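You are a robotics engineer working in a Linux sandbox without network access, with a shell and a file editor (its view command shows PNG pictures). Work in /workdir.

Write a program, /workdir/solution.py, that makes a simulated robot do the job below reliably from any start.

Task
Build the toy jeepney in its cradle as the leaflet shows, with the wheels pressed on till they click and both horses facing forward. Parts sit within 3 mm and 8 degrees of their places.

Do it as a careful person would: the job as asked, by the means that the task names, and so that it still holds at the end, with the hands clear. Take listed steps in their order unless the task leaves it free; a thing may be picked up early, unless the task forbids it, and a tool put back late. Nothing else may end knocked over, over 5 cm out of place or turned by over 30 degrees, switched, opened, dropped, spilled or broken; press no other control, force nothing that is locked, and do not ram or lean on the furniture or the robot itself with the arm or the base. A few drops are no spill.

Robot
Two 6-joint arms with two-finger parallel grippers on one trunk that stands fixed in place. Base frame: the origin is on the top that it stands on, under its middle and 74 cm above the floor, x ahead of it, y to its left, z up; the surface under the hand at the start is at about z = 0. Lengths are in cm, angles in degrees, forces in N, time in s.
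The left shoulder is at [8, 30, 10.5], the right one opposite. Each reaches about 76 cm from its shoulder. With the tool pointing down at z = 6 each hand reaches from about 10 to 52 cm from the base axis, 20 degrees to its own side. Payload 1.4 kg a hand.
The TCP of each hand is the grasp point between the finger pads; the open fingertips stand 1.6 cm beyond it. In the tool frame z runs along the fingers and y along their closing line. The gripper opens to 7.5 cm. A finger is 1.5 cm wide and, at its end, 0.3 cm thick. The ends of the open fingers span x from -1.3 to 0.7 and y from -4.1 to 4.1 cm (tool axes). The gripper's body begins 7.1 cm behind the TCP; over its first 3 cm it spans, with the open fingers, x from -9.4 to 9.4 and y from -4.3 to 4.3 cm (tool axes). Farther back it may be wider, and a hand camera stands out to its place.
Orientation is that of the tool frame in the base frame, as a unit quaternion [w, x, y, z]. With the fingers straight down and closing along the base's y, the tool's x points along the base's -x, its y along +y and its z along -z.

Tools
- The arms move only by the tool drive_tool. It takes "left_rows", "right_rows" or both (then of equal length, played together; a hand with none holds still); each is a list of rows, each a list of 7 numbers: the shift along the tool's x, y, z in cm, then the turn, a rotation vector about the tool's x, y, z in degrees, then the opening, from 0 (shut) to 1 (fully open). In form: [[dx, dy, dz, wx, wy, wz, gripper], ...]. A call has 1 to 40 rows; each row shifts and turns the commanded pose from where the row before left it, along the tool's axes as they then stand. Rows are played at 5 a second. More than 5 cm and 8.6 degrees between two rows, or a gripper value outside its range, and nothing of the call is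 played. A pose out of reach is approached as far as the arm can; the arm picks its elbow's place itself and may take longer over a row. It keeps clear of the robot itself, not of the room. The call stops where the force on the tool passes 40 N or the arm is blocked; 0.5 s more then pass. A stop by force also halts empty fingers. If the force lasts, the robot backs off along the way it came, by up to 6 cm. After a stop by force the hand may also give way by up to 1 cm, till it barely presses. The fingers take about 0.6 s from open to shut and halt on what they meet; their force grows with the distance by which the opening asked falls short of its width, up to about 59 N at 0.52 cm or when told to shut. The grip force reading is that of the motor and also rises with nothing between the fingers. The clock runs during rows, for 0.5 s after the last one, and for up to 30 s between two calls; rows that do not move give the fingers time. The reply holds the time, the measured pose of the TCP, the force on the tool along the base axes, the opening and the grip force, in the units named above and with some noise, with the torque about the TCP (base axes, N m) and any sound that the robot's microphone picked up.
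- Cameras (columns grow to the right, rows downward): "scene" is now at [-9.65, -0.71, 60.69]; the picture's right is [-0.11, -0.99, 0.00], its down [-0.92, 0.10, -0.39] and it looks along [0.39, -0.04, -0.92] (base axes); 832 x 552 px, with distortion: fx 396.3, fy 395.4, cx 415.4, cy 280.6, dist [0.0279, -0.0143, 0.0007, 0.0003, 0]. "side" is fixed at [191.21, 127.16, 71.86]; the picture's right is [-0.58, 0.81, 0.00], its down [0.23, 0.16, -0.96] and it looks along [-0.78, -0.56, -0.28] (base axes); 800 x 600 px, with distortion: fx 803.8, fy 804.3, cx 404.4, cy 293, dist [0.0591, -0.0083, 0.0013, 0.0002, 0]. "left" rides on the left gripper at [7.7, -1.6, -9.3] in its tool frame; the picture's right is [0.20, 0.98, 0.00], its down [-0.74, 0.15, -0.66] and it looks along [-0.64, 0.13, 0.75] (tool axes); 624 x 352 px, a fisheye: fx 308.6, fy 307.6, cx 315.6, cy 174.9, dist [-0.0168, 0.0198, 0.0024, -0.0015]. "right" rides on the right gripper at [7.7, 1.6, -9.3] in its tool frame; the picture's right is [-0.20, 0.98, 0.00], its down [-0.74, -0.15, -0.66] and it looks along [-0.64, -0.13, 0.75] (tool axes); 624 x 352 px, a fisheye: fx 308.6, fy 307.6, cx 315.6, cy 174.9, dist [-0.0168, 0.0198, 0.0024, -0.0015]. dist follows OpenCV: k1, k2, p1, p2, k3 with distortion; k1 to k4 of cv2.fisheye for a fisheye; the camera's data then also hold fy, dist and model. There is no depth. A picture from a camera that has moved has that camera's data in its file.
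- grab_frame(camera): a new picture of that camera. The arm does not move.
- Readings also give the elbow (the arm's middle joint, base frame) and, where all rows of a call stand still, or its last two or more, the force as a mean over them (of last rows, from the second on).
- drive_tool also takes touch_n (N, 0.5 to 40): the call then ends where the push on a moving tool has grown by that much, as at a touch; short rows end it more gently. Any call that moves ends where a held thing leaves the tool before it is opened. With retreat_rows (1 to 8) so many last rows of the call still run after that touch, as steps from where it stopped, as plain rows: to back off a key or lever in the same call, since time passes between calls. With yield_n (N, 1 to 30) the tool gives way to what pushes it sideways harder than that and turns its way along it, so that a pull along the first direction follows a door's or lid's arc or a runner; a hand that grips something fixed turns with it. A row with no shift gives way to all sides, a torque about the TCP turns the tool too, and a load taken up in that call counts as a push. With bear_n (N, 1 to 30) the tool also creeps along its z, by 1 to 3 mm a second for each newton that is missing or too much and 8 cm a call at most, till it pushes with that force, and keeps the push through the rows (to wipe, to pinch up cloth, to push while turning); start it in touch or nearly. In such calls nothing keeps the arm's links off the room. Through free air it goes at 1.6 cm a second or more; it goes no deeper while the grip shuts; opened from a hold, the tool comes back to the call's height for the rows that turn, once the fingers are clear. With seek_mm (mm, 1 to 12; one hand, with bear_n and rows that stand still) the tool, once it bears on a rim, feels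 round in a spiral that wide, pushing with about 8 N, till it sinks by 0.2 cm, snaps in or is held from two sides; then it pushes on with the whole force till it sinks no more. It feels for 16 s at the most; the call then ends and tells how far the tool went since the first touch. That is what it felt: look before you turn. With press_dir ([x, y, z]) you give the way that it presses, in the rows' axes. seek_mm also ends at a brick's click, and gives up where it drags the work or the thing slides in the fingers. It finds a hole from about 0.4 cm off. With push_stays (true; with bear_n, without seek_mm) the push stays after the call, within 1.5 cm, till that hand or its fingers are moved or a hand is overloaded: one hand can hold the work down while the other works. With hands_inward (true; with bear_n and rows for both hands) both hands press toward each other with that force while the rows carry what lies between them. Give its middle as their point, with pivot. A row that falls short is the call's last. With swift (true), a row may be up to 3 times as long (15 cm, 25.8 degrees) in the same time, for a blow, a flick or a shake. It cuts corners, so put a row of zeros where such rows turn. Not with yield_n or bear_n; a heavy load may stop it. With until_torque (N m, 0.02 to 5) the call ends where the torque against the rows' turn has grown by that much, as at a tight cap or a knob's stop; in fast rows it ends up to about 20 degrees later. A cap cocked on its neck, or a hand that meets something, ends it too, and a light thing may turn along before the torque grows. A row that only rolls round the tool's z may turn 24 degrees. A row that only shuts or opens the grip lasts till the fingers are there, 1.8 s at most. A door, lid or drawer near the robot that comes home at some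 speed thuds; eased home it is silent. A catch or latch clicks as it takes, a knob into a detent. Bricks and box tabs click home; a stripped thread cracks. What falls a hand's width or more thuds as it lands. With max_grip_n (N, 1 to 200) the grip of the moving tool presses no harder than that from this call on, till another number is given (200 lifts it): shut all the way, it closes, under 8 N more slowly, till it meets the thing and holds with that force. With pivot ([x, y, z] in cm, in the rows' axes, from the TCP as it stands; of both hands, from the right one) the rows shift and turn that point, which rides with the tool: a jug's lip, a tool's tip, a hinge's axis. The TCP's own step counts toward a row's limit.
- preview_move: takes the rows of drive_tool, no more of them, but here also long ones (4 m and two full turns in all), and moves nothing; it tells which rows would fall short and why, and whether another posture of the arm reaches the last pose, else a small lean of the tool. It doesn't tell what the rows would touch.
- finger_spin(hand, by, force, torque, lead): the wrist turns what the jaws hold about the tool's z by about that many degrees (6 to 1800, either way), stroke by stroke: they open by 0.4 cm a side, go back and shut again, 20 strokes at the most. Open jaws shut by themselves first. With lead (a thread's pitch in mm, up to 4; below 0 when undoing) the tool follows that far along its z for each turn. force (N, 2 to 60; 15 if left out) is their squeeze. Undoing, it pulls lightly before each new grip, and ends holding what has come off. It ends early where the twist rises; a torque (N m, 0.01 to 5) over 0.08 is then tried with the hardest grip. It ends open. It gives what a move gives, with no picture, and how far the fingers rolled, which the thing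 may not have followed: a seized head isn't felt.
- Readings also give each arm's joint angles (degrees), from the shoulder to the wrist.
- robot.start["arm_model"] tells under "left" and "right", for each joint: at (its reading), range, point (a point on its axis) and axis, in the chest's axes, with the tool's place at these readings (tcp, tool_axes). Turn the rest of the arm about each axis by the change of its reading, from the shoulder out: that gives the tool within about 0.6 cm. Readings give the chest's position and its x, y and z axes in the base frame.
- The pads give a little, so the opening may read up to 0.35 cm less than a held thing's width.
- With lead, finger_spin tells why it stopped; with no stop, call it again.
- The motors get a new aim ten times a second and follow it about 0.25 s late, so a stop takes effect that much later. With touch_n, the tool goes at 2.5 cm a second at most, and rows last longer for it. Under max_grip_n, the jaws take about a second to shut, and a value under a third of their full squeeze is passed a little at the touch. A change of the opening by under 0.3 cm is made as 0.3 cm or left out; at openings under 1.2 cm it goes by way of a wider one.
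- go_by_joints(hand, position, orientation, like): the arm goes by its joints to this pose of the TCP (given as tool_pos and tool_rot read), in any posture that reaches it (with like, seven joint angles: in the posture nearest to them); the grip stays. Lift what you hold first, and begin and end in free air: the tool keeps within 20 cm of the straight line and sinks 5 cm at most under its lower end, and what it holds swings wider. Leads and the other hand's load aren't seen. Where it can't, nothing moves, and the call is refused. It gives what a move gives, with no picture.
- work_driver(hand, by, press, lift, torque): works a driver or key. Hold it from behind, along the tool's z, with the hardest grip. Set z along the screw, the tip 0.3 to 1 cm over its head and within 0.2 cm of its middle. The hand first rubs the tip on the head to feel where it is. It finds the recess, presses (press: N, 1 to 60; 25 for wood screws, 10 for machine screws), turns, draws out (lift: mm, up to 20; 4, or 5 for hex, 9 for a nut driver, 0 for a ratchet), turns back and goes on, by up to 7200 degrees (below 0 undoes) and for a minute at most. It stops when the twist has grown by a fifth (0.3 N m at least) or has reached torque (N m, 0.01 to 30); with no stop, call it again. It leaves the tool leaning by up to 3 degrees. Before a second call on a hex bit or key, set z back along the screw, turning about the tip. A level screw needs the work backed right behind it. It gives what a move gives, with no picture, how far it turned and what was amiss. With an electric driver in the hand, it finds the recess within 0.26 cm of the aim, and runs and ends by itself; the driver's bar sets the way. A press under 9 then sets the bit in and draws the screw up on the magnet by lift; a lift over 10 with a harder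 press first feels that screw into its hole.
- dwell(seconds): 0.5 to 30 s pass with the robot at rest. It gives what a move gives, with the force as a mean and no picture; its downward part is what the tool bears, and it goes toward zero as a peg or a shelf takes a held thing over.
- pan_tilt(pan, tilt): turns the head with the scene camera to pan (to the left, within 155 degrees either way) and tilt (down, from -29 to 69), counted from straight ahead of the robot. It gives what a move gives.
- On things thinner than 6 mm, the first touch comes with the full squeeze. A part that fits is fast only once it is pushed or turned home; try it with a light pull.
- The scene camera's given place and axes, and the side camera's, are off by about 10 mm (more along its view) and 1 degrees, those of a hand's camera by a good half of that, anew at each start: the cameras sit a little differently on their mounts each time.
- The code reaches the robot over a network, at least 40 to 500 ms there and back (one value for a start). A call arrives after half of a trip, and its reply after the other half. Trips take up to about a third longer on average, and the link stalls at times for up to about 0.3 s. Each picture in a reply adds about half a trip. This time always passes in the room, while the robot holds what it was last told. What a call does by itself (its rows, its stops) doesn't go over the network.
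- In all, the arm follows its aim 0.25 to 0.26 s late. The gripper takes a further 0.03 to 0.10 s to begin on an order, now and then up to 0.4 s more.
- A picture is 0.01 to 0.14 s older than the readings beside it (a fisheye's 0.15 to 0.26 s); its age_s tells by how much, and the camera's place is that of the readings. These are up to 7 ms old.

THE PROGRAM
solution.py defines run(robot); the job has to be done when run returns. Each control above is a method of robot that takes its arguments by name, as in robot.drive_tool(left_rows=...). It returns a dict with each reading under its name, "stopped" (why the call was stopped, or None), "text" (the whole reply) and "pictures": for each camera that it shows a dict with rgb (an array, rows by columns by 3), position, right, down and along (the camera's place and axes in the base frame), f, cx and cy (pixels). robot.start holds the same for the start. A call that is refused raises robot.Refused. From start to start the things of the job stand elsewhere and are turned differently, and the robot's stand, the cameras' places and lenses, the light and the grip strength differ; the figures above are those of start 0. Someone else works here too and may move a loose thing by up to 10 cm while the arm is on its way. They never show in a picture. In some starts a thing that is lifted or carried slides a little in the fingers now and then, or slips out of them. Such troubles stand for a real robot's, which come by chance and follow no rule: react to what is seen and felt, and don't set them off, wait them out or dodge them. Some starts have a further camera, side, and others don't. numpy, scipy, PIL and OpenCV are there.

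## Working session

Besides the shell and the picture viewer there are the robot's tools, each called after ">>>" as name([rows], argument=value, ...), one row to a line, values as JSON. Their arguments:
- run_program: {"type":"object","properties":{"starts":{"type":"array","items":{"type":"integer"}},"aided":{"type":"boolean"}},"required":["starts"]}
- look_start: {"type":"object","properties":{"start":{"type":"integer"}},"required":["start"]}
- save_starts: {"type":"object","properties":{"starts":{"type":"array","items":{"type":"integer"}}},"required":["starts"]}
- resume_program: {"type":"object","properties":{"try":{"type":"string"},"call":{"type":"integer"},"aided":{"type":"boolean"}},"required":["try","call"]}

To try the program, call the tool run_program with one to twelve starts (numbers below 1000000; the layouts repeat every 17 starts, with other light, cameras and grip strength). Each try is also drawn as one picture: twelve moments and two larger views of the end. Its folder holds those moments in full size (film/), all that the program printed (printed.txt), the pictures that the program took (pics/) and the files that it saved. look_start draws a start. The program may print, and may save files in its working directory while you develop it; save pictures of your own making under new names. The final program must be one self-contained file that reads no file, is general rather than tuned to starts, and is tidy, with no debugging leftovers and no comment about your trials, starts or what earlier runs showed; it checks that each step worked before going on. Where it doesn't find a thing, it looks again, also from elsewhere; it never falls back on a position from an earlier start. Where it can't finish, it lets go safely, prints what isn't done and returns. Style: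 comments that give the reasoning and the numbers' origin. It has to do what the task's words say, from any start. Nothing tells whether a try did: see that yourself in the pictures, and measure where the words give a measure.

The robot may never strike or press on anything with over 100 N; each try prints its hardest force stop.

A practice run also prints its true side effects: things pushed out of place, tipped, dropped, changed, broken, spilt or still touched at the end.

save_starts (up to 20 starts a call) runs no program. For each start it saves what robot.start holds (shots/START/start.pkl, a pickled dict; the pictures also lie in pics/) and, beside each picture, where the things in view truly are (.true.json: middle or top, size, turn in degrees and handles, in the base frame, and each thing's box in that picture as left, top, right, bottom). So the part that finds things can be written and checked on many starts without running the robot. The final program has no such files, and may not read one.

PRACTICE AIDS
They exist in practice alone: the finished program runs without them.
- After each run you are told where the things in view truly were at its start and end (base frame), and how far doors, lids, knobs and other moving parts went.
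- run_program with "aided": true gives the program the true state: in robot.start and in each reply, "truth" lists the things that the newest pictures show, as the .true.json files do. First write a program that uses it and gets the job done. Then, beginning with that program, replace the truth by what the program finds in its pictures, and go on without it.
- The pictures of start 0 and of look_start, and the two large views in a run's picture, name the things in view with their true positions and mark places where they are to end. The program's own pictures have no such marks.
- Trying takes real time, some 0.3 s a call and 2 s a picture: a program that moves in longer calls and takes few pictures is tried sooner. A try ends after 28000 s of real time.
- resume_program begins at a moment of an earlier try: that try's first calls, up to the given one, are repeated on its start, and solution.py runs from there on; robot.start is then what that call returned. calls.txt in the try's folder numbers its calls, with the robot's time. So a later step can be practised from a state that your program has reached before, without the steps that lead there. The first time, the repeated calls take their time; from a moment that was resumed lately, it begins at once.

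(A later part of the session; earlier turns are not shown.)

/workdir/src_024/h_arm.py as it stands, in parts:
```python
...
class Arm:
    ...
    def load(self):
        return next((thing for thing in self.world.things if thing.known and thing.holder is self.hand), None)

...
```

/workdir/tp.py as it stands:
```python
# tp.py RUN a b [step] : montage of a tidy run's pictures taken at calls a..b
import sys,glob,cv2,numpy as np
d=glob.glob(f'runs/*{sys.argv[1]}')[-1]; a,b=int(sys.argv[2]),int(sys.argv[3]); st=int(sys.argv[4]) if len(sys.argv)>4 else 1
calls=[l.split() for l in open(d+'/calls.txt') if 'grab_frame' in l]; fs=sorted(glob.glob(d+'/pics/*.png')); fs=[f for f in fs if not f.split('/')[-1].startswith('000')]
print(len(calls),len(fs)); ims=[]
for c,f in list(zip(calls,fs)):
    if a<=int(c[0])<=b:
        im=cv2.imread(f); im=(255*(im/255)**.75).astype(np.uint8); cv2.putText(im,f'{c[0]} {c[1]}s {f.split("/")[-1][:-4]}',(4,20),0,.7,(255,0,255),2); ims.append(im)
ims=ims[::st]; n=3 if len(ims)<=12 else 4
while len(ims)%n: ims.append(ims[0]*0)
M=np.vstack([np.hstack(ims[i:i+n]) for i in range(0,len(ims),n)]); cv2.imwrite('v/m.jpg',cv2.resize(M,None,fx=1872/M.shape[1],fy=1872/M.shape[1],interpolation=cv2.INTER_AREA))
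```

View /workdir/v/m.jpg

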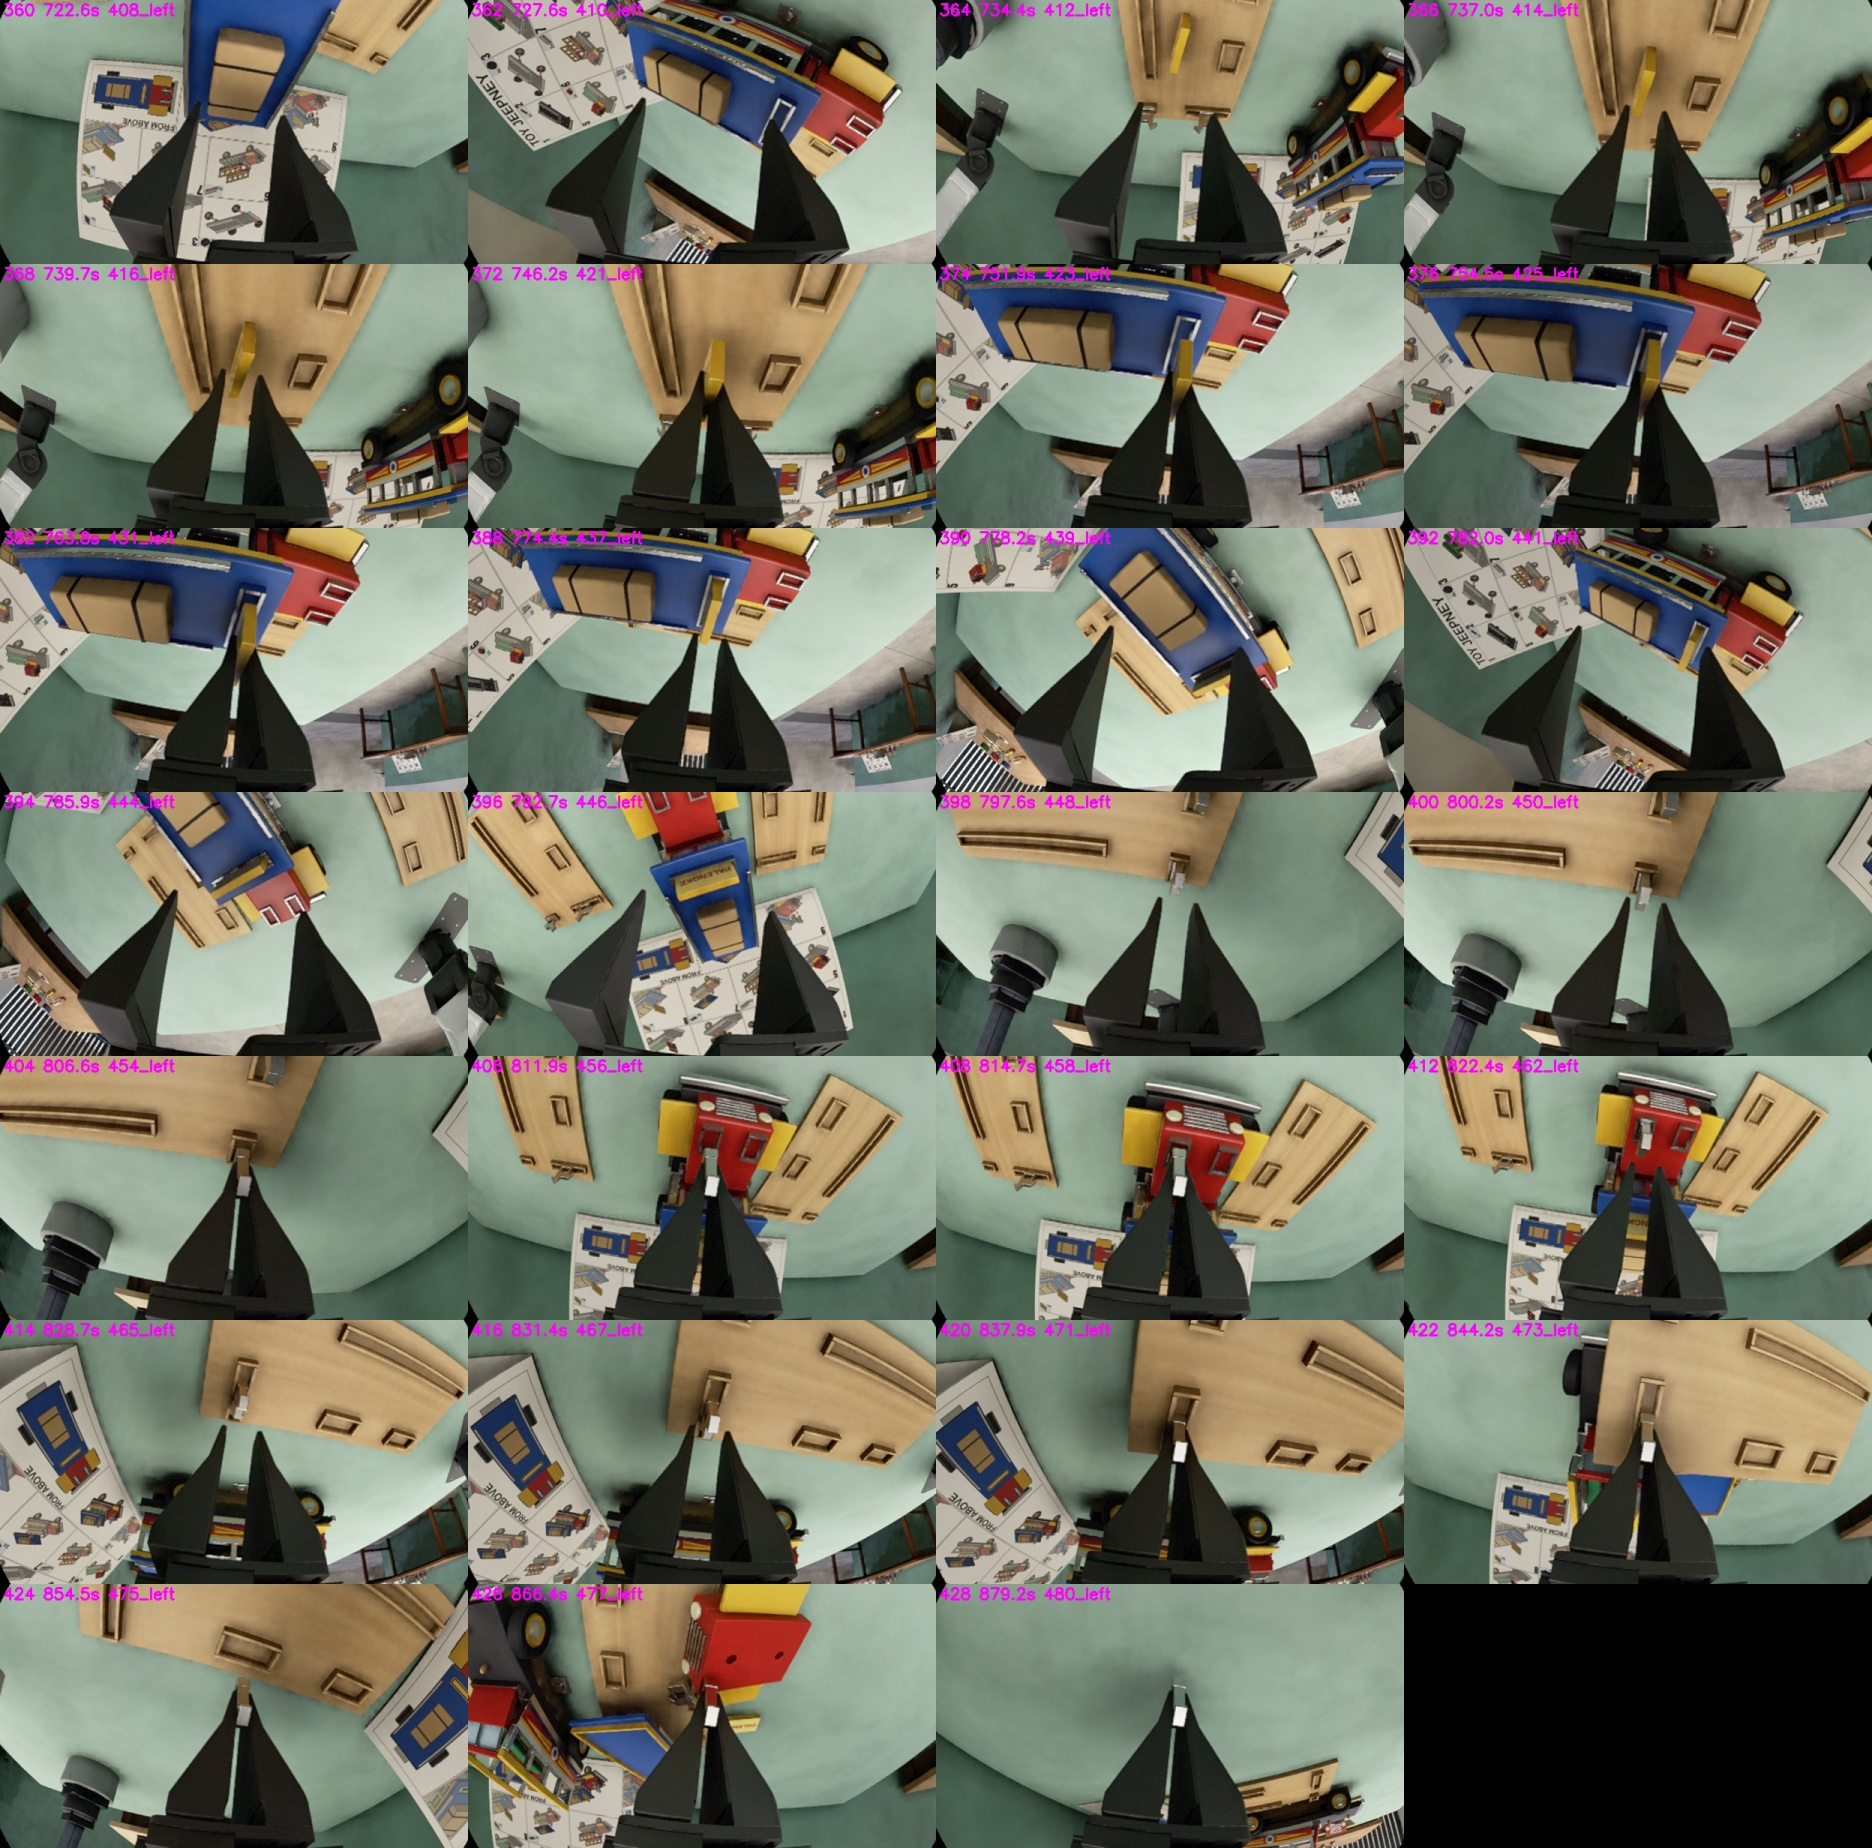

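```bash
cd /workdir; python tp.py 024_start226 414 424; for n in 467 471 473; do python -c "
import json;d=json.load(open('runs/024_start226/pics/${n}_left.json'));print({k:d[k] for k in ('position','along')})"; done; cat src/h_arm.py
```

```text
159 159
{'position': [25.29, -3.8, 13.61], 'along': [0.4887, 0.6126, -0.6212]}
{'position': [25.56, -3.31, 12.53], 'along': [0.5067, 0.6013, -0.6178]}
{'position': [29.22, 34.71, 20.87], 'along': [0.6152, -0.4551, -0.6436]}


# ----------------------------------------------------------------------------------------------
# Driving an arm.
# ----------------------------------------------------------------------------------------------
STAND_OFF = 4.5     # cm along the fingers from which a grip is begun, and to which the hand leaves


class Setback(Exception):
    """A step did not work out; the caller looks again and makes a new plan."""


class Impasse(Setback):
    """There is no plan to be made."""


class Misfit(Setback):
    """A part does not go into its seat."""


class Defeat(Exception):
    """A step has been tried often enough; the work ends."""


def between_poses(A, B, cm, degrees):
    """Poses from A (left out) to B in a straight line, in steps no greater than these."""
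    step = untwist(inv(A) @ B)
    count = int(max(np.linalg.norm(step[:3]) / cm, np.linalg.norm(step[3:]) / (degrees * DEG))) + 1
    return [A @ twist(step * (k + 1) / count) for k in range(count)]


class Arm:
    """Rows move the commanded pose, which is not read back: it is reckoned here."""
    GIVE = np.array([0.2, 0.2, 0.2, 3.0, 3.0, 3.0]) * DEG / 100     # how the joints yield, per N cm

    def __init__(self, robot, world, hand):
        self.robot, self.world, self.hand, self.name = robot, world, hand, hand.name
        self.clicks = 0
        self.read(robot.start)
        self.command, self.in_the_open, self.opening, self.held_width = self.reading, self.reading, OPEN, 0

    def read(self, reply):
        self.reply, self.reading = reply, quaternion_pose(reply, self.name)
        self.q, self.width = self.hand.links.inverse(self.reading)[0][0], reply[self.name + "_width"]
        self.clicks += "heard: snap" in reply["text"]
        self.to_present()

    def to_present(self):
        self.hand.stand_at(self.q, self.width)

    @property
    def load(self):
        return next((thing for thing in self.world.things if thing.known and thing.holder is self.hand), None)

    @property
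    def force(self):
        return np.array(self.reply[self.name + "_ft_force"])

    @property
    def lead(self):
        """The step from the reading to the command; it makes up for the joints' sag and friction."""
        return untwist(inv(self.reading) @ self.command)

    def in_free_air(self):
        """Here the lead is small. If it seems great, a stop has put the reckoning off."""
        if np.linalg.norm(self.lead / spread(1.5, 3)) > 1:
            self.command = self.reading

    def play(self, poses):
        """One row for each pose (of the readings), and a row at rest. True if it was cut short."""
        path = [self.command]
        for T in [*poses, None]:
            path += between_poses(path[-1], path[-1] if T is None else T, 4.95, 8.5)
        steps = [untwist(inv(A) @ B) for A, B in zip(path, path[1:])]
        rows = [[*map(float, np.r_[step[:3], step[3:] / DEG]), float(self.opening / OPEN)] for step in steps]
        for k in range(0, len(rows), 40):
            try:
                self.read(self.robot.drive_tool(**{self.name + "_rows": rows[k:k + 40]}))
            except self.robot.Refused as refusal:
                raise Setback(f"a move was refused ({refusal})") from refusal
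            stopped = self.reply["stopped"] or "out of reach" in self.reply["text"]
            self.command = self.reading if stopped else path[min(k + 40, len(rows))]
            trace("play", self, rows[k:k + 40], {})
            if self.load and self.width < self.held_width / 2:
                self.load.fall()
                raise Setback("a part slipped out of the fingers")
            if stopped:
                return True
        return False

    def open_to(self, width):
        self.opening = min(width, OPEN)
        self.play([self.command])

    def command_for(self, T, lead):
        q, room = self.hand.posture(T)
        if room < -2 * DEG:
            raise Setback("out of reach")
        return self.hand.links.forward(q)[0][0] @ twist(lead)

    def line_to(self, T, pace, start=None):
        """Commands that lead straight to a true pose at `pace` cm a row, keeping the present lead."""
        return between_poses(self.command if start is None else start, self.command_for(T, self.lead), pace, 4 * pace)

    def glide(self, T, pace=1.0):
        return self.play(self.line_to(T, pace))

    def stood_off(self, T):
        """The pose drawn back along the fingers, as far as the joints allow."""
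        poses = [T @ shift(0, 0, -share * STAND_OFF) for share in (1, 0.75, 0.5)]
        return next((X for X in poses if self.hand.posture(X)[1] > 0.5 * DEG), poses[-1])

    def let_go(self, width):
        """Opens and draws back. A row that only opens lasts till the fingers are open."""
        self.opening = min(width, OPEN)
        self.play([self.command, *self.line_to(self.stood_off(self.hand.pose), 0.8)])

    def miss(self, T):
        """How far (cm) the fingers are from a true pose; a turn counts at 5 cm of lever."""
        step = untwist(inv(self.hand.pose) @ T)
        return np.linalg.norm(step[:3]) + 5 * np.linalg.norm(step[3:])

    def settle(self, T, within=0.08):
        """Friction leaves the arm a few millimetres short; a second or third go makes that up. If it
        stays much shorter, it has met something, and goes back to where its last travel ended."""
        for _ in range(3):
            before = self.miss(T)
            if before > within and (self.glide(T) or self.miss(T) > max(0.8, 0.6 * before)):
                self.play(between_poses(self.command, self.in_the_open, 1, 4))
                raise Setback("something is in the way")

    def leading(self, command, force, step=np.zeros(6)):
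        """The command, changed so that the pads push harder by `force` (N, base axes) and the tool
        makes a small `step`. The wrist yields by some 10 degrees under 25 N: it has to lead by that."""
        links, force = self.hand.links, self.reading[:3, :3].T @ force
        by_joint = links.jacobian(self.q)
        lead = np.linalg.solve(by_joint, step) + self.GIVE * (by_joint.T @ np.r_[force, np.cross(PAD, force)])
        return links.forward(links.inverse(command)[0][0] + lead)[0][0]

    def lean(self, newtons, way, unloaded):
        """Pushes with this force along `way`, and brings the tool back to the line and the attitude
        of the reading `unloaded`. One call gets most of the way there."""
        gone = (apply(self.reading, PAD) - apply(unloaded, PAD)) @ way
        more = (newtons + way @ self.force) * way
        goal = self.leading(self.command, more, untwist(inv(self.reading) @ shift(gone * way) @ unloaded))
        return self.play(between_poses(self.command, goal, 0.7, 2.5))

    def relax(self):
        """Takes the command's lead back, so that the tool no longer pushes."""
        self.play(between_poses(self.command, self.reading, 1.6, 5))

    def travel(self, goal, opening=None):
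        """Goes to a posture by a free way, the slower the nearer it passes things. Until its camera
        has seen the work, an arm may be 1.5 cm off; so the way is to be wider than that if it can."""
        space = Space(self.world, self.hand, max(self.width, opening or 0))
        found = space.route(self.q, goal, 2.5) or space.route(self.q, goal, 1.2) or space.route(self.q, goal, 0.4)
        if found is None:
            raise Setback("no free way")
        q, clear = found
        T = self.hand.links.forward(q)[0]
        lengths = np.linalg.norm(np.diff(T[:, :3, 3], axis=0), axis=1)
        angles = Rotation.from_matrix(T[:-1, :3, :3].transpose(0, 2, 1) @ T[1:, :3, :3]).magnitude()
        swings = np.abs(np.diff(q, axis=0)).max(1)      # a nearly straight elbow turns fast for a short way
        pace = np.clip(0.3 + 0.2 * np.minimum(clear[:-1], clear[1:]), 0.3, 1)
        at_full_pace = np.max([lengths / 4.6, angles / (7.8 * DEG), swings / (9 * DEG)], axis=0)
        rows = np.r_[0, np.cumsum(at_full_pace / pace + 1e-6)]
        count = int(rows[-1]) + 1
        marks = rows[-1] / count * np.r_[1:count, count - 0.35, count]      # it eases out, to be still for a picture
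        self.opening = self.opening if opening is None else min(opening, OPEN)
        if self.play(self.hand.links.forward(np.stack([np.interp(marks, rows, joint) for joint in q.T], 1))[0]):
            raise Setback("the arm was stopped")
        self.in_free_air()
        self.in_the_open = self.command

    def shoot(self):
        self.in_free_air()
        reply = self.robot.grab_frame(camera=self.name)
        self.clicks += "heard: snap" in reply["text"]
        return Shot(self.hand, self.q, self.width, View(reply["pictures"][self.name], self.hand.tints))
```

View /workdir/v/m.jpg

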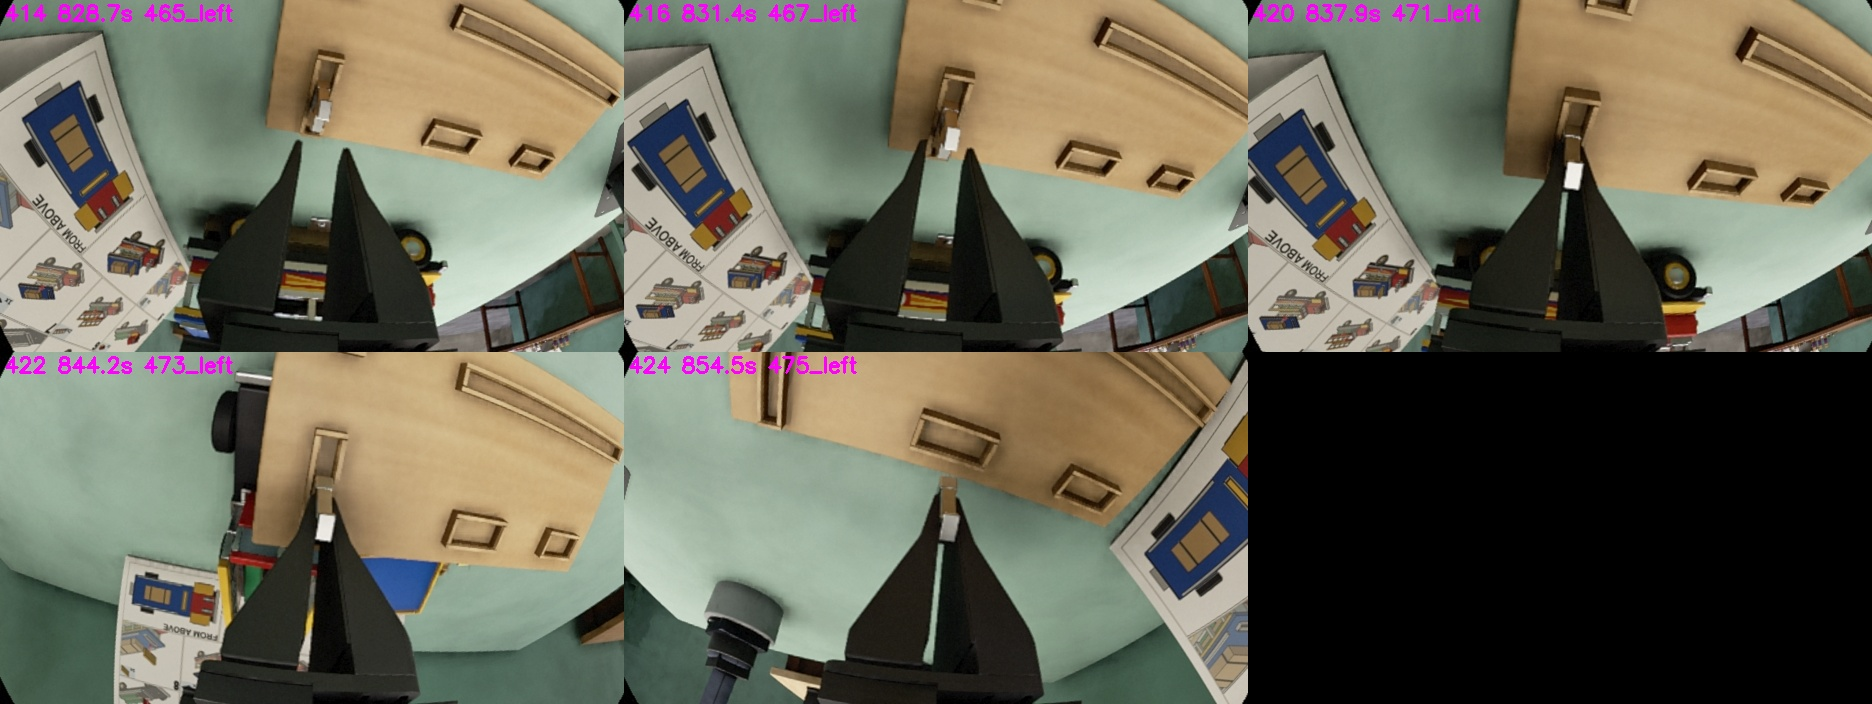

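```bash
cd /workdir; cat src/k_scout.py
```

```text
# ----------------------------------------------------------------------------------------------
# Looking for things.
# ----------------------------------------------------------------------------------------------
FOLDED = np.array([-20, 88, 79, 0]) * DEG       # shoulder to swing, with the hand high and near its foot
IN_SLOT = spread((0.08, 0.08, 0.02), (1, 1, 2))
WHOLE_SCORE = 0.24      # the jeepney as a whole has so many edges that chance gives it about 0.2 at most


class Scout:
    """The arms, all the things, and the ways of finding out where these are."""

    def __init__(self, robot):
        self.world = World(robot.start)
        self.arms = {hand: Arm(robot, self.world, hand) for hand in self.world.hands.values()}
        self.left, self.right = self.arms.values()
        self.chassis = self.world.add("chassis")
        self.boards = {side: self.world.add(name + " board") for side, name in ((1, "left"), (-1, "right"))}
        self.leaflet = self.world.add("leaflet")
        self.missing = {self.leaflet}       # not worth another search until they are needed
        self.loose = [self.world.add(kind) for kind in ("roof", "bonnet", "bench", "bench", "sign")]
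        self.roof, self.bonnet, *self.benches, self.sign = self.loose
        # The sign's slot in the right board is empty.
        self.stock = {side: [] for side in SIDES}
        for side, board in self.boards.items():
            for kind, T, _ in board_slots(side)[:5 if side > 0 else 4]:
                self.stock[side].append(self.world.add(kind))
                self.stock[side][-1].put(board, T, IN_SLOT)

    def survey(self):
        """The left camera sweeps the table from high up, and all things are sought in its pictures.
        The fingers show in them too, open and nearly shut, which tells how the camera sits."""
        world, shots = self.world, []
        for arm in (self.right, self.left):
            with contextlib.suppress(Setback):
                arm.open_to(1.2)        # nothing is known yet, and open fingers sweep wider
                arm.travel(np.r_[arm.q[0], FOLDED, arm.q[5]])
        for slew in (78, 56, 34, 12, -10, -32, -54, -72):
            with contextlib.suppress(Setback):
                self.left.travel(np.array([slew, -18, 84, 80, 10, 95]) * DEG, OPEN if slew > 20 else 1.2)
            shots.append(self.left.shoot())
        for k in (2, 3, 1, 4):
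            world.track(shots[k], self.left.hand)
        things = (self.chassis, *self.boards.values(), self.leaflet, *self.loose)
        sure = {thing: self.find_in(shots, thing) > 0.5 for thing in things}
        sure[self.sign] &= any(world.read_sign(shot, self.sign) for shot in shots if self.sign.known)
        self.to_present()
        for arm in self.arms.values():
            arm.hand.parking = self.parking(arm)
        for thing in things:
            if not sure[thing] and thing is not self.leaflet:
                with contextlib.suppress(Setback):
                    self.search(thing, () if thing.known else shots)
                    if not thing.known:     # a part that is overlooked could be knocked over
                        self.search(thing)
        if self.chassis.known and not self.leaflet.known:
            with contextlib.suppress(Setback):
                self.find_in([self.view(apply(self.chassis.pose, (15, 0, 10)))], self.leaflet)

    def to_present(self):
        """To read an earlier picture, a hand is imagined where it was then; this undoes that."""
        for arm in self.arms.values():
            arm.to_present()

    def parking(self, arm):
        """A folded posture, to which the arm can swing freely, that points away from all the work.
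        If there is room, the upper arm stands upright, lest its elbow be in the other arm's way."""
        q = np.array([np.r_[slew, FOLDED, 0] for slew in np.arange(-135, 136, 15) * DEG])
        work = np.array([thing.pose[:3, 3] for thing in self.world.things if thing.known] +
                        [other.links.foot for other in self.arms if other is not arm.hand])
        away = cKDTree(work).query(arm.hand.links.forward(q)[0][:, :3, 3] * (1, 1, 0))[0]
        space = Space(self.world, arm.hand, OPEN)
        clear, now = space.clearance(q), np.abs(q[:, 0] - arm.q[0]).argmin()
        tightest = np.array([clear[min(k, now):max(k, now) + 1].min() for k in range(len(q))])
        folded = q[np.argmax(np.minimum(away, 35) + 10 * tightest - np.abs(q[:, 0]))]
        upright = folded + np.array([0, 22, -14, 0, 0, 0]) * DEG
        return upright if space.clearance(upright)[0] > 3.5 else folded

    def use(self, hand):
        """Gives the arm of that hand, with the other one out of its way."""
        for other in self.arms.values():
            if other.hand is not hand and np.abs(other.q - other.hand.parking).max() > 0.1:
                other.travel(other.hand.parking)
        return self.arms[hand]

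    def find_in(self, shots, thing, near=None):
        """Seeks a thing afresh in these pictures, anywhere or near a place. Gives the score."""
        side = next((side for side, board in self.boards.items() if board is thing), 0)

        def where(place):
            if self.chassis.known:      # the boards flank it, and the leaflet stands behind it
                x, y, _ = apply(inv(self.chassis.pose), [*place, 0])
                if side * y < 0 or (thing is self.leaflet and np.hypot(x - 30, y) > 25):
                    return False
            return near is None or np.linalg.norm(place - near[:2]) < 16
        # A board is sought together with its wheels and panel, which tell its ends apart.
        carried = [solid for part in self.world.things if part.holder is thing and part.kind in ("wheel", "panel")
                   for solid in moved(part.shape.solids, part.local)]
        # The bonnet is too squat to be knocked over: it tumbles only by a fall.
        turns = TUMBLED.get(thing.kind, ()) if thing.handled or thing is not self.bonnet else ()
        rests = [resting(thing.kind, turn) for turn in [(0, 0, 0), *turns]]
        score = self.world.find(thing, shots, rests, Shape(thing.shape.solids + carried), where)
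        if score and thing is self.leaflet and self.chassis.known and (inv(self.chassis.pose) @ thing.pose)[0, 0] < 0.9:
            thing.local, score = None, 0        # it has to face the jeepney
        if score and thing in self.loose and self.may_lean(thing):
            thing.loosen(spread((0.3, 0.3, 0.5), (8, 8, 2)))
        if score:
            self.world.track_in(shots, thing)
        self.to_present()
        return score

    def may_lean(self, thing):
        """A thing that seems to touch another may lie on it."""
        skin = apply(thing.pose, thing.shape.skin)
        return gaps(skin, np.zeros(len(skin)), self.world.bodies([thing])).min() < 0.5

    def vantage(self, place, without=(), eyes=(), facing=None):
        """An arm and a posture with a clear view of the place, from elsewhere than these `eyes`,
        and if possible of a face with the normal `facing`."""
        options, bodies = [], self.world.bodies(without)
        aim = np.array([0, -np.sin(12 * DEG), np.cos(12 * DEG)])      # the fingers fill the lower half
        for hand, arm in self.arms.items():
            slew = np.arctan2(*(place - hand.links.foot)[1::-1])
            q = np.array([(slew, 0, np.pi / 2, (90 - lean) * DEG, 0, roll * DEG)
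                          for lean in (-25, -5, 15, 35, 55) for roll in (-100, -60, -25, 0, 25, 60, 100)])
            cameras = np.tile(hand.links.forward(q)[0] @ hand.camera.local, (4, 1, 1))
            distance, sight = np.repeat([20, 25, 32, 42], len(q)), cameras[:, :3, :3] @ aim
            cameras[:, :3, 3] = place - distance[:, None] * sight
            q, room = hand.postures(cameras @ inv(hand.camera.local))
            clear = Space(self.world, hand, OPEN, other_parked=True).clearance(q)
            hidden = cast([(shape, shift(-place) @ T) for shape, T in bodies], -sight)[0] < distance
            cost = distance / 8 + 5 * (1 + sight[:, 2]) + 0.4 * np.abs(q - arm.q).sum(1) + 20 * hidden
            cost += sum(6 * ramp(sight @ unit(place - eye), 0.8, 1) for eye in eyes)
            cost += 2 * (arm is self.right) + 10 * (arm.load is not None)
            cost += 0 if facing is None else 10 * ramp(np.abs(sight @ facing), 0.65, 0.3)
            options += [(cost[k], len(options) + k, arm, q[k]) for k in np.flatnonzero((room > 0.05) & (clear > 2.5))]
        if not options:
            raise Setback("no view of the place")
        return min(options, key=lambda option: option[0])[2:]

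    def view(self, place, without=(), eyes=(), facing=None):
        arm, q = self.vantage(place, without, eyes, facing)
        self.use(arm.hand).travel(q, None if arm.load else OPEN)
        return arm.shoot()

    def study(self, shot, *things):
        """Follows the things and what holds them; tells for each whether it is where it should be.
        The fingers and the jeepney so far serve as landmarks, the clearest first, as a scrap of an edge
        may be taken for its neighbour. Loose things close by are checked too: they may have been moved."""
        world, found = self.world, {}
        if shot.width > 0.3:        # shut fingers hide each other's edges
            world.track(shot, shot.hand)
        self.take_bearings(shot)
        asked = [link for thing in things for link in thing.chain if link.known]
        distance = {thing: np.linalg.norm(thing.pose[:3, 3] - shot.hand.camera.pose[:3, 3])
                    for thing in world.things if thing.known and thing not in asked}
        marks = [thing for thing in self.built_in() if thing.kind != "horse" and distance.get(thing, np.inf) < 28]
        for thing in sorted(marks + [self.chassis] * self.chassis.known,
                            key=lambda thing: -world.clearness(shot, thing)):
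            found[thing] = world.follow(shot, thing) if thing is self.chassis else world.track(shot, thing)
        for thing in asked:
            if thing not in found:
                found[thing] = world.follow(shot, thing)
        for thing in things[:1]:
            if thing in (self.bonnet, self.roof) and thing in found and self.faces_the_other_way(shot, thing):
                found[thing] = world.track(shot, thing)
        for thing in distance:
            if thing.holder is None and thing not in (self.leaflet, self.chassis) and distance[thing] < 35:
                thing.lost = world.follow(shot, thing) is False and distance[thing] < 28
        trace("look", self, shot, things, found)
        return found

    def take_bearings(self, shot):
        """In a new posture a camera may be centimetres off. Any one part of the jeepney could then be
        matched with the wrong ones of its many parallel edges, so it is first matched as a whole."""
        world, chassis = self.world, self.chassis
        shot.hand.stand_at(shot.q, shot.width)
        if self.built_in() and world.belief.doubt_in_cm(shot.hand.camera, chassis) > 0.6:
            match = world.match(shot, chassis, chassis.noise(spread(0.15, 0.5)), self.built_in())
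            world.track(shot, chassis, match, WHOLE_SCORE)

    def built_in(self):
        return [thing for thing in self.world.things if thing.known and self.chassis in thing.chain[:-1]]

    def inspect(self, part, eyes=(), facing=None):
        """A picture for judging a part. The jeepney should show within 3 mm of where it is expected.
        If it does not, the arm is known less well than it was thought to be, and the part is not to blame."""
        middle, chassis = apply(part.pose, part.shape.centre), self.chassis
        shot = self.view(middle, [part], eyes, facing)
        if chassis in part.chain:
            match = self.world.match(shot, chassis, chassis.noise(spread(0.6, 1.2)), self.built_in())
            expected, seen = (apply(T @ inv(chassis.pose), middle) for T in (match.scene[0][1], match.pose))
            astray = np.linalg.norm(np.cross(seen, unit(expected)))
            if match.score > WHOLE_SCORE and astray > 0.4:
                trace("astray", astray)
                shot.hand.loosen(spread(astray, astray))
        return shot

    def faces_the_other_way(self, shot, thing):
        """From afar, the two ends of the bonnet or the roof look alike. A close picture tells them
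        apart, by 0.08 or more of the score; the belief is then set right."""
        if isinstance(thing.holder, Hand) or thing.tumbled or any(other.holder is thing for other in self.world.things):
            return False
        believed = self.world.match(shot, thing)
        thing.turn(HALF_TURN)
        turned = self.world.match(shot, thing, thing.noise(NUDGED[0]))
        if turned.score > max(0.45, believed.score + 0.06) and turned.amount > believed.amount + 50:
            thing.loosen(NUDGED[0])
            return True
        thing.turn(HALF_TURN)
        return False

    def look(self, arm, *things):
        return self.study(arm.shoot(), *things)

    def shown(self, shot, places):
        """Which of the places a picture shows, from near enough to find a small part there."""
        shot.hand.stand_at(shot.q, shot.width)
        seen, scene = apply(inv(shot.hand.camera.pose), places), self.world.scene(shot.hand)
        self.arms[shot.hand].to_present()
        distance = np.linalg.norm(seen, axis=1)
        return shot.view.shows(shot.view.project(seen), 25) & (distance < 55) & \
            (cast(scene, unit(seen))[0] > distance - 2)

    def keep_above(self, thing):
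        """A lost thing may be anywhere within 10 cm. The arms rise above all that room; it is given."""
        top = 7.5 if thing in self.boards.values() else 4.5
        fence = [(Shape([rod((0, 0), thing.shape.radius + 10, 2, 0, top, ANY)]), shift(thing.pose[:3, 3] * (1, 1, 0)))]
        for hand, arm in self.arms.items():
            space = Space(self.world, hand, OPEN)
            q = np.array([arm.q, *space.exits(arm.q)])
            centres, radii = arm_balls(hand, q, OPEN)
            free = np.array([gaps(balls, radii, fence).min() > 1 for balls in centres])
            if not free[0] and (free & (space.clearance(q) > 1)).any():
                arm.travel(q[np.argmax(free & (space.clearance(q) > 1))])
        return fence

    def search(self, thing, shots=()):
        """Seeks a thing that is lost, or not sure; `shots` have been searched for it in vain."""
        thing.lost = True
        self.missing.discard(thing)
        with self.world.fence(self.keep_above(thing) if thing.placed else []):
            if not any(self.spotted(shot, thing) for shot in self.sweep(thing, shots)):
                self.missing.add(thing)

    def sweep(self, thing, shots):
        """Pictures of where the thing was, from two sides, then of what none has shown, nearest first."""
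        grid = np.array([(x, y, 1.5) for x in range(-25, 71, 6) for y in range(-45, 96, 6)])
        places = grid[self.world.on_table(grid, -12)]
        start = apply(thing.pose, thing.shape.centre) if thing.placed else places.mean(0)
        # What has fallen lies on top of what is there, but not on the robot or the leaflet.
        start[2] = max(start[2], min(heights(self.world.bodies(), start[None])[0], 12))
        places[:, 2] += heights(self.world.bodies(), places)
        tall = self.world.fixtures + [(thing.shape, thing.pose) for thing in [self.leaflet] if thing.known]
        places = places[heights(tall, places) < 1]
        places = places[np.argsort(np.linalg.norm(places - start, axis=1))]
        unseen, eyes = np.ones(len(places), bool), []
        for shot in shots:
            unseen &= ~self.shown(shot, places)
        for k in range(16):
            place = start if k < 2 and thing.placed else places[unseen.argmax()]
            unseen &= np.linalg.norm(places - place, axis=1) > 1
            try:
                shot = self.view(place + RANDOM.normal(0, (2, 2, 0)), eyes=eyes[-1:])    # no two searches alike
            except Setback:
                continue
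            eyes.append(shot.hand.camera.pose[:3, 3])
            unseen &= ~self.shown(shot, places)
            unseen |= not unseen.any()
            yield shot

    def spotted(self, shot, thing):
        """Whether the picture shows a lost thing: in its slot after all, or else somewhere else."""
        self.study(shot, *thing.chain[-2:-1])
        if thing.holder is not None:
            thing.lost = False
            for _ in range(2 * thing.known):
                if self.world.follow(shot, thing):
                    return True
                thing.put(thing.holder, thing.home, IN_SLOT)        # a false match may have led the belief astray
        if thing.kind == "horse":
            return self.find_horse(shot, thing)
        return bool(self.find_in([shot], thing)) and self.confirm(thing, shot)

    def find_horse(self, shot, horse):
        """One picture can't tell how a horse lies. So the likeliest patch is looked at from four
        sides, at last broadside, as long as it goes on looking like one."""
        horse.lost, shots, eyes = True, [], []
        patches = sorted(self.world.blobs(shot, horse), key=lambda patch: -patch[0])[:5]
        fits = [self.world.fit_horse([shot], np.r_[place, horse.shape.centre[2]]) for _, place in patches]
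        score, T = max(fits, key=lambda fit: fit[0], default=(0, None))
        while score > GOOD_SCORE and len(shots) < 4:
            self.to_present()
            middle = apply(T, horse.shape.centre)
            shots.append(self.view(middle, (), eyes, T[:3, 1] if len(shots) > 1 else None))
            self.study(shots[-1])
            eyes.append(shots[-1].hand.camera.pose[:3, 3])
            score, T = self.world.fit_horse(shots, middle)
        if score > GOOD_SCORE:
            horse.put(None, T, spread((0.2, 0.2, 0.03), (1, 1, 4)))
            self.world.track_in(shots, horse)
        self.to_present()
        return horse.known

    def confirm(self, thing, shot):
        """A find counts if it was seen well and whole, or else if a look from elsewhere bears it out.
        A sign has to be read: other yellow things look like it, and it may be upside down."""
        middle, eyes = apply(thing.pose, thing.shape.centre), [shot.hand.camera.pose[:3, 3]]
        is_sign = thing is self.sign
        corners = apply(inv(shot.hand.camera.pose) @ thing.pose, thing.shape.skin)
        whole = shot.view.shows(shot.view.project(corners), 10).all() and np.linalg.norm(middle - eyes[0]) < 30
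        well_seen = whole and self.world.match(shot, thing).score > 0.62
        if well_seen and not self.may_lean(thing) and (not is_sign or self.world.read_sign(shot, thing)):
            return True
        second = self.view(middle, [thing], eyes, thing.pose[:3, 0] if is_sign else None)
        enough = 0.45 if thing in self.boards.values() else 0.7     # a board's edges are faint
        as_expected = self.study(second, thing)[thing] and self.world.match(second, thing).score > enough
        if as_expected or self.find_in([second], thing, middle):
            well_seen &= bool(self.world.track(shot, thing))
            if is_sign and not any(self.world.read_sign(picture, thing) for picture in (second, shot)):
                thing.lost = not (well_seen and thing.pose[2, 2] > 0.8)
        self.to_present()
        return thing.known
```

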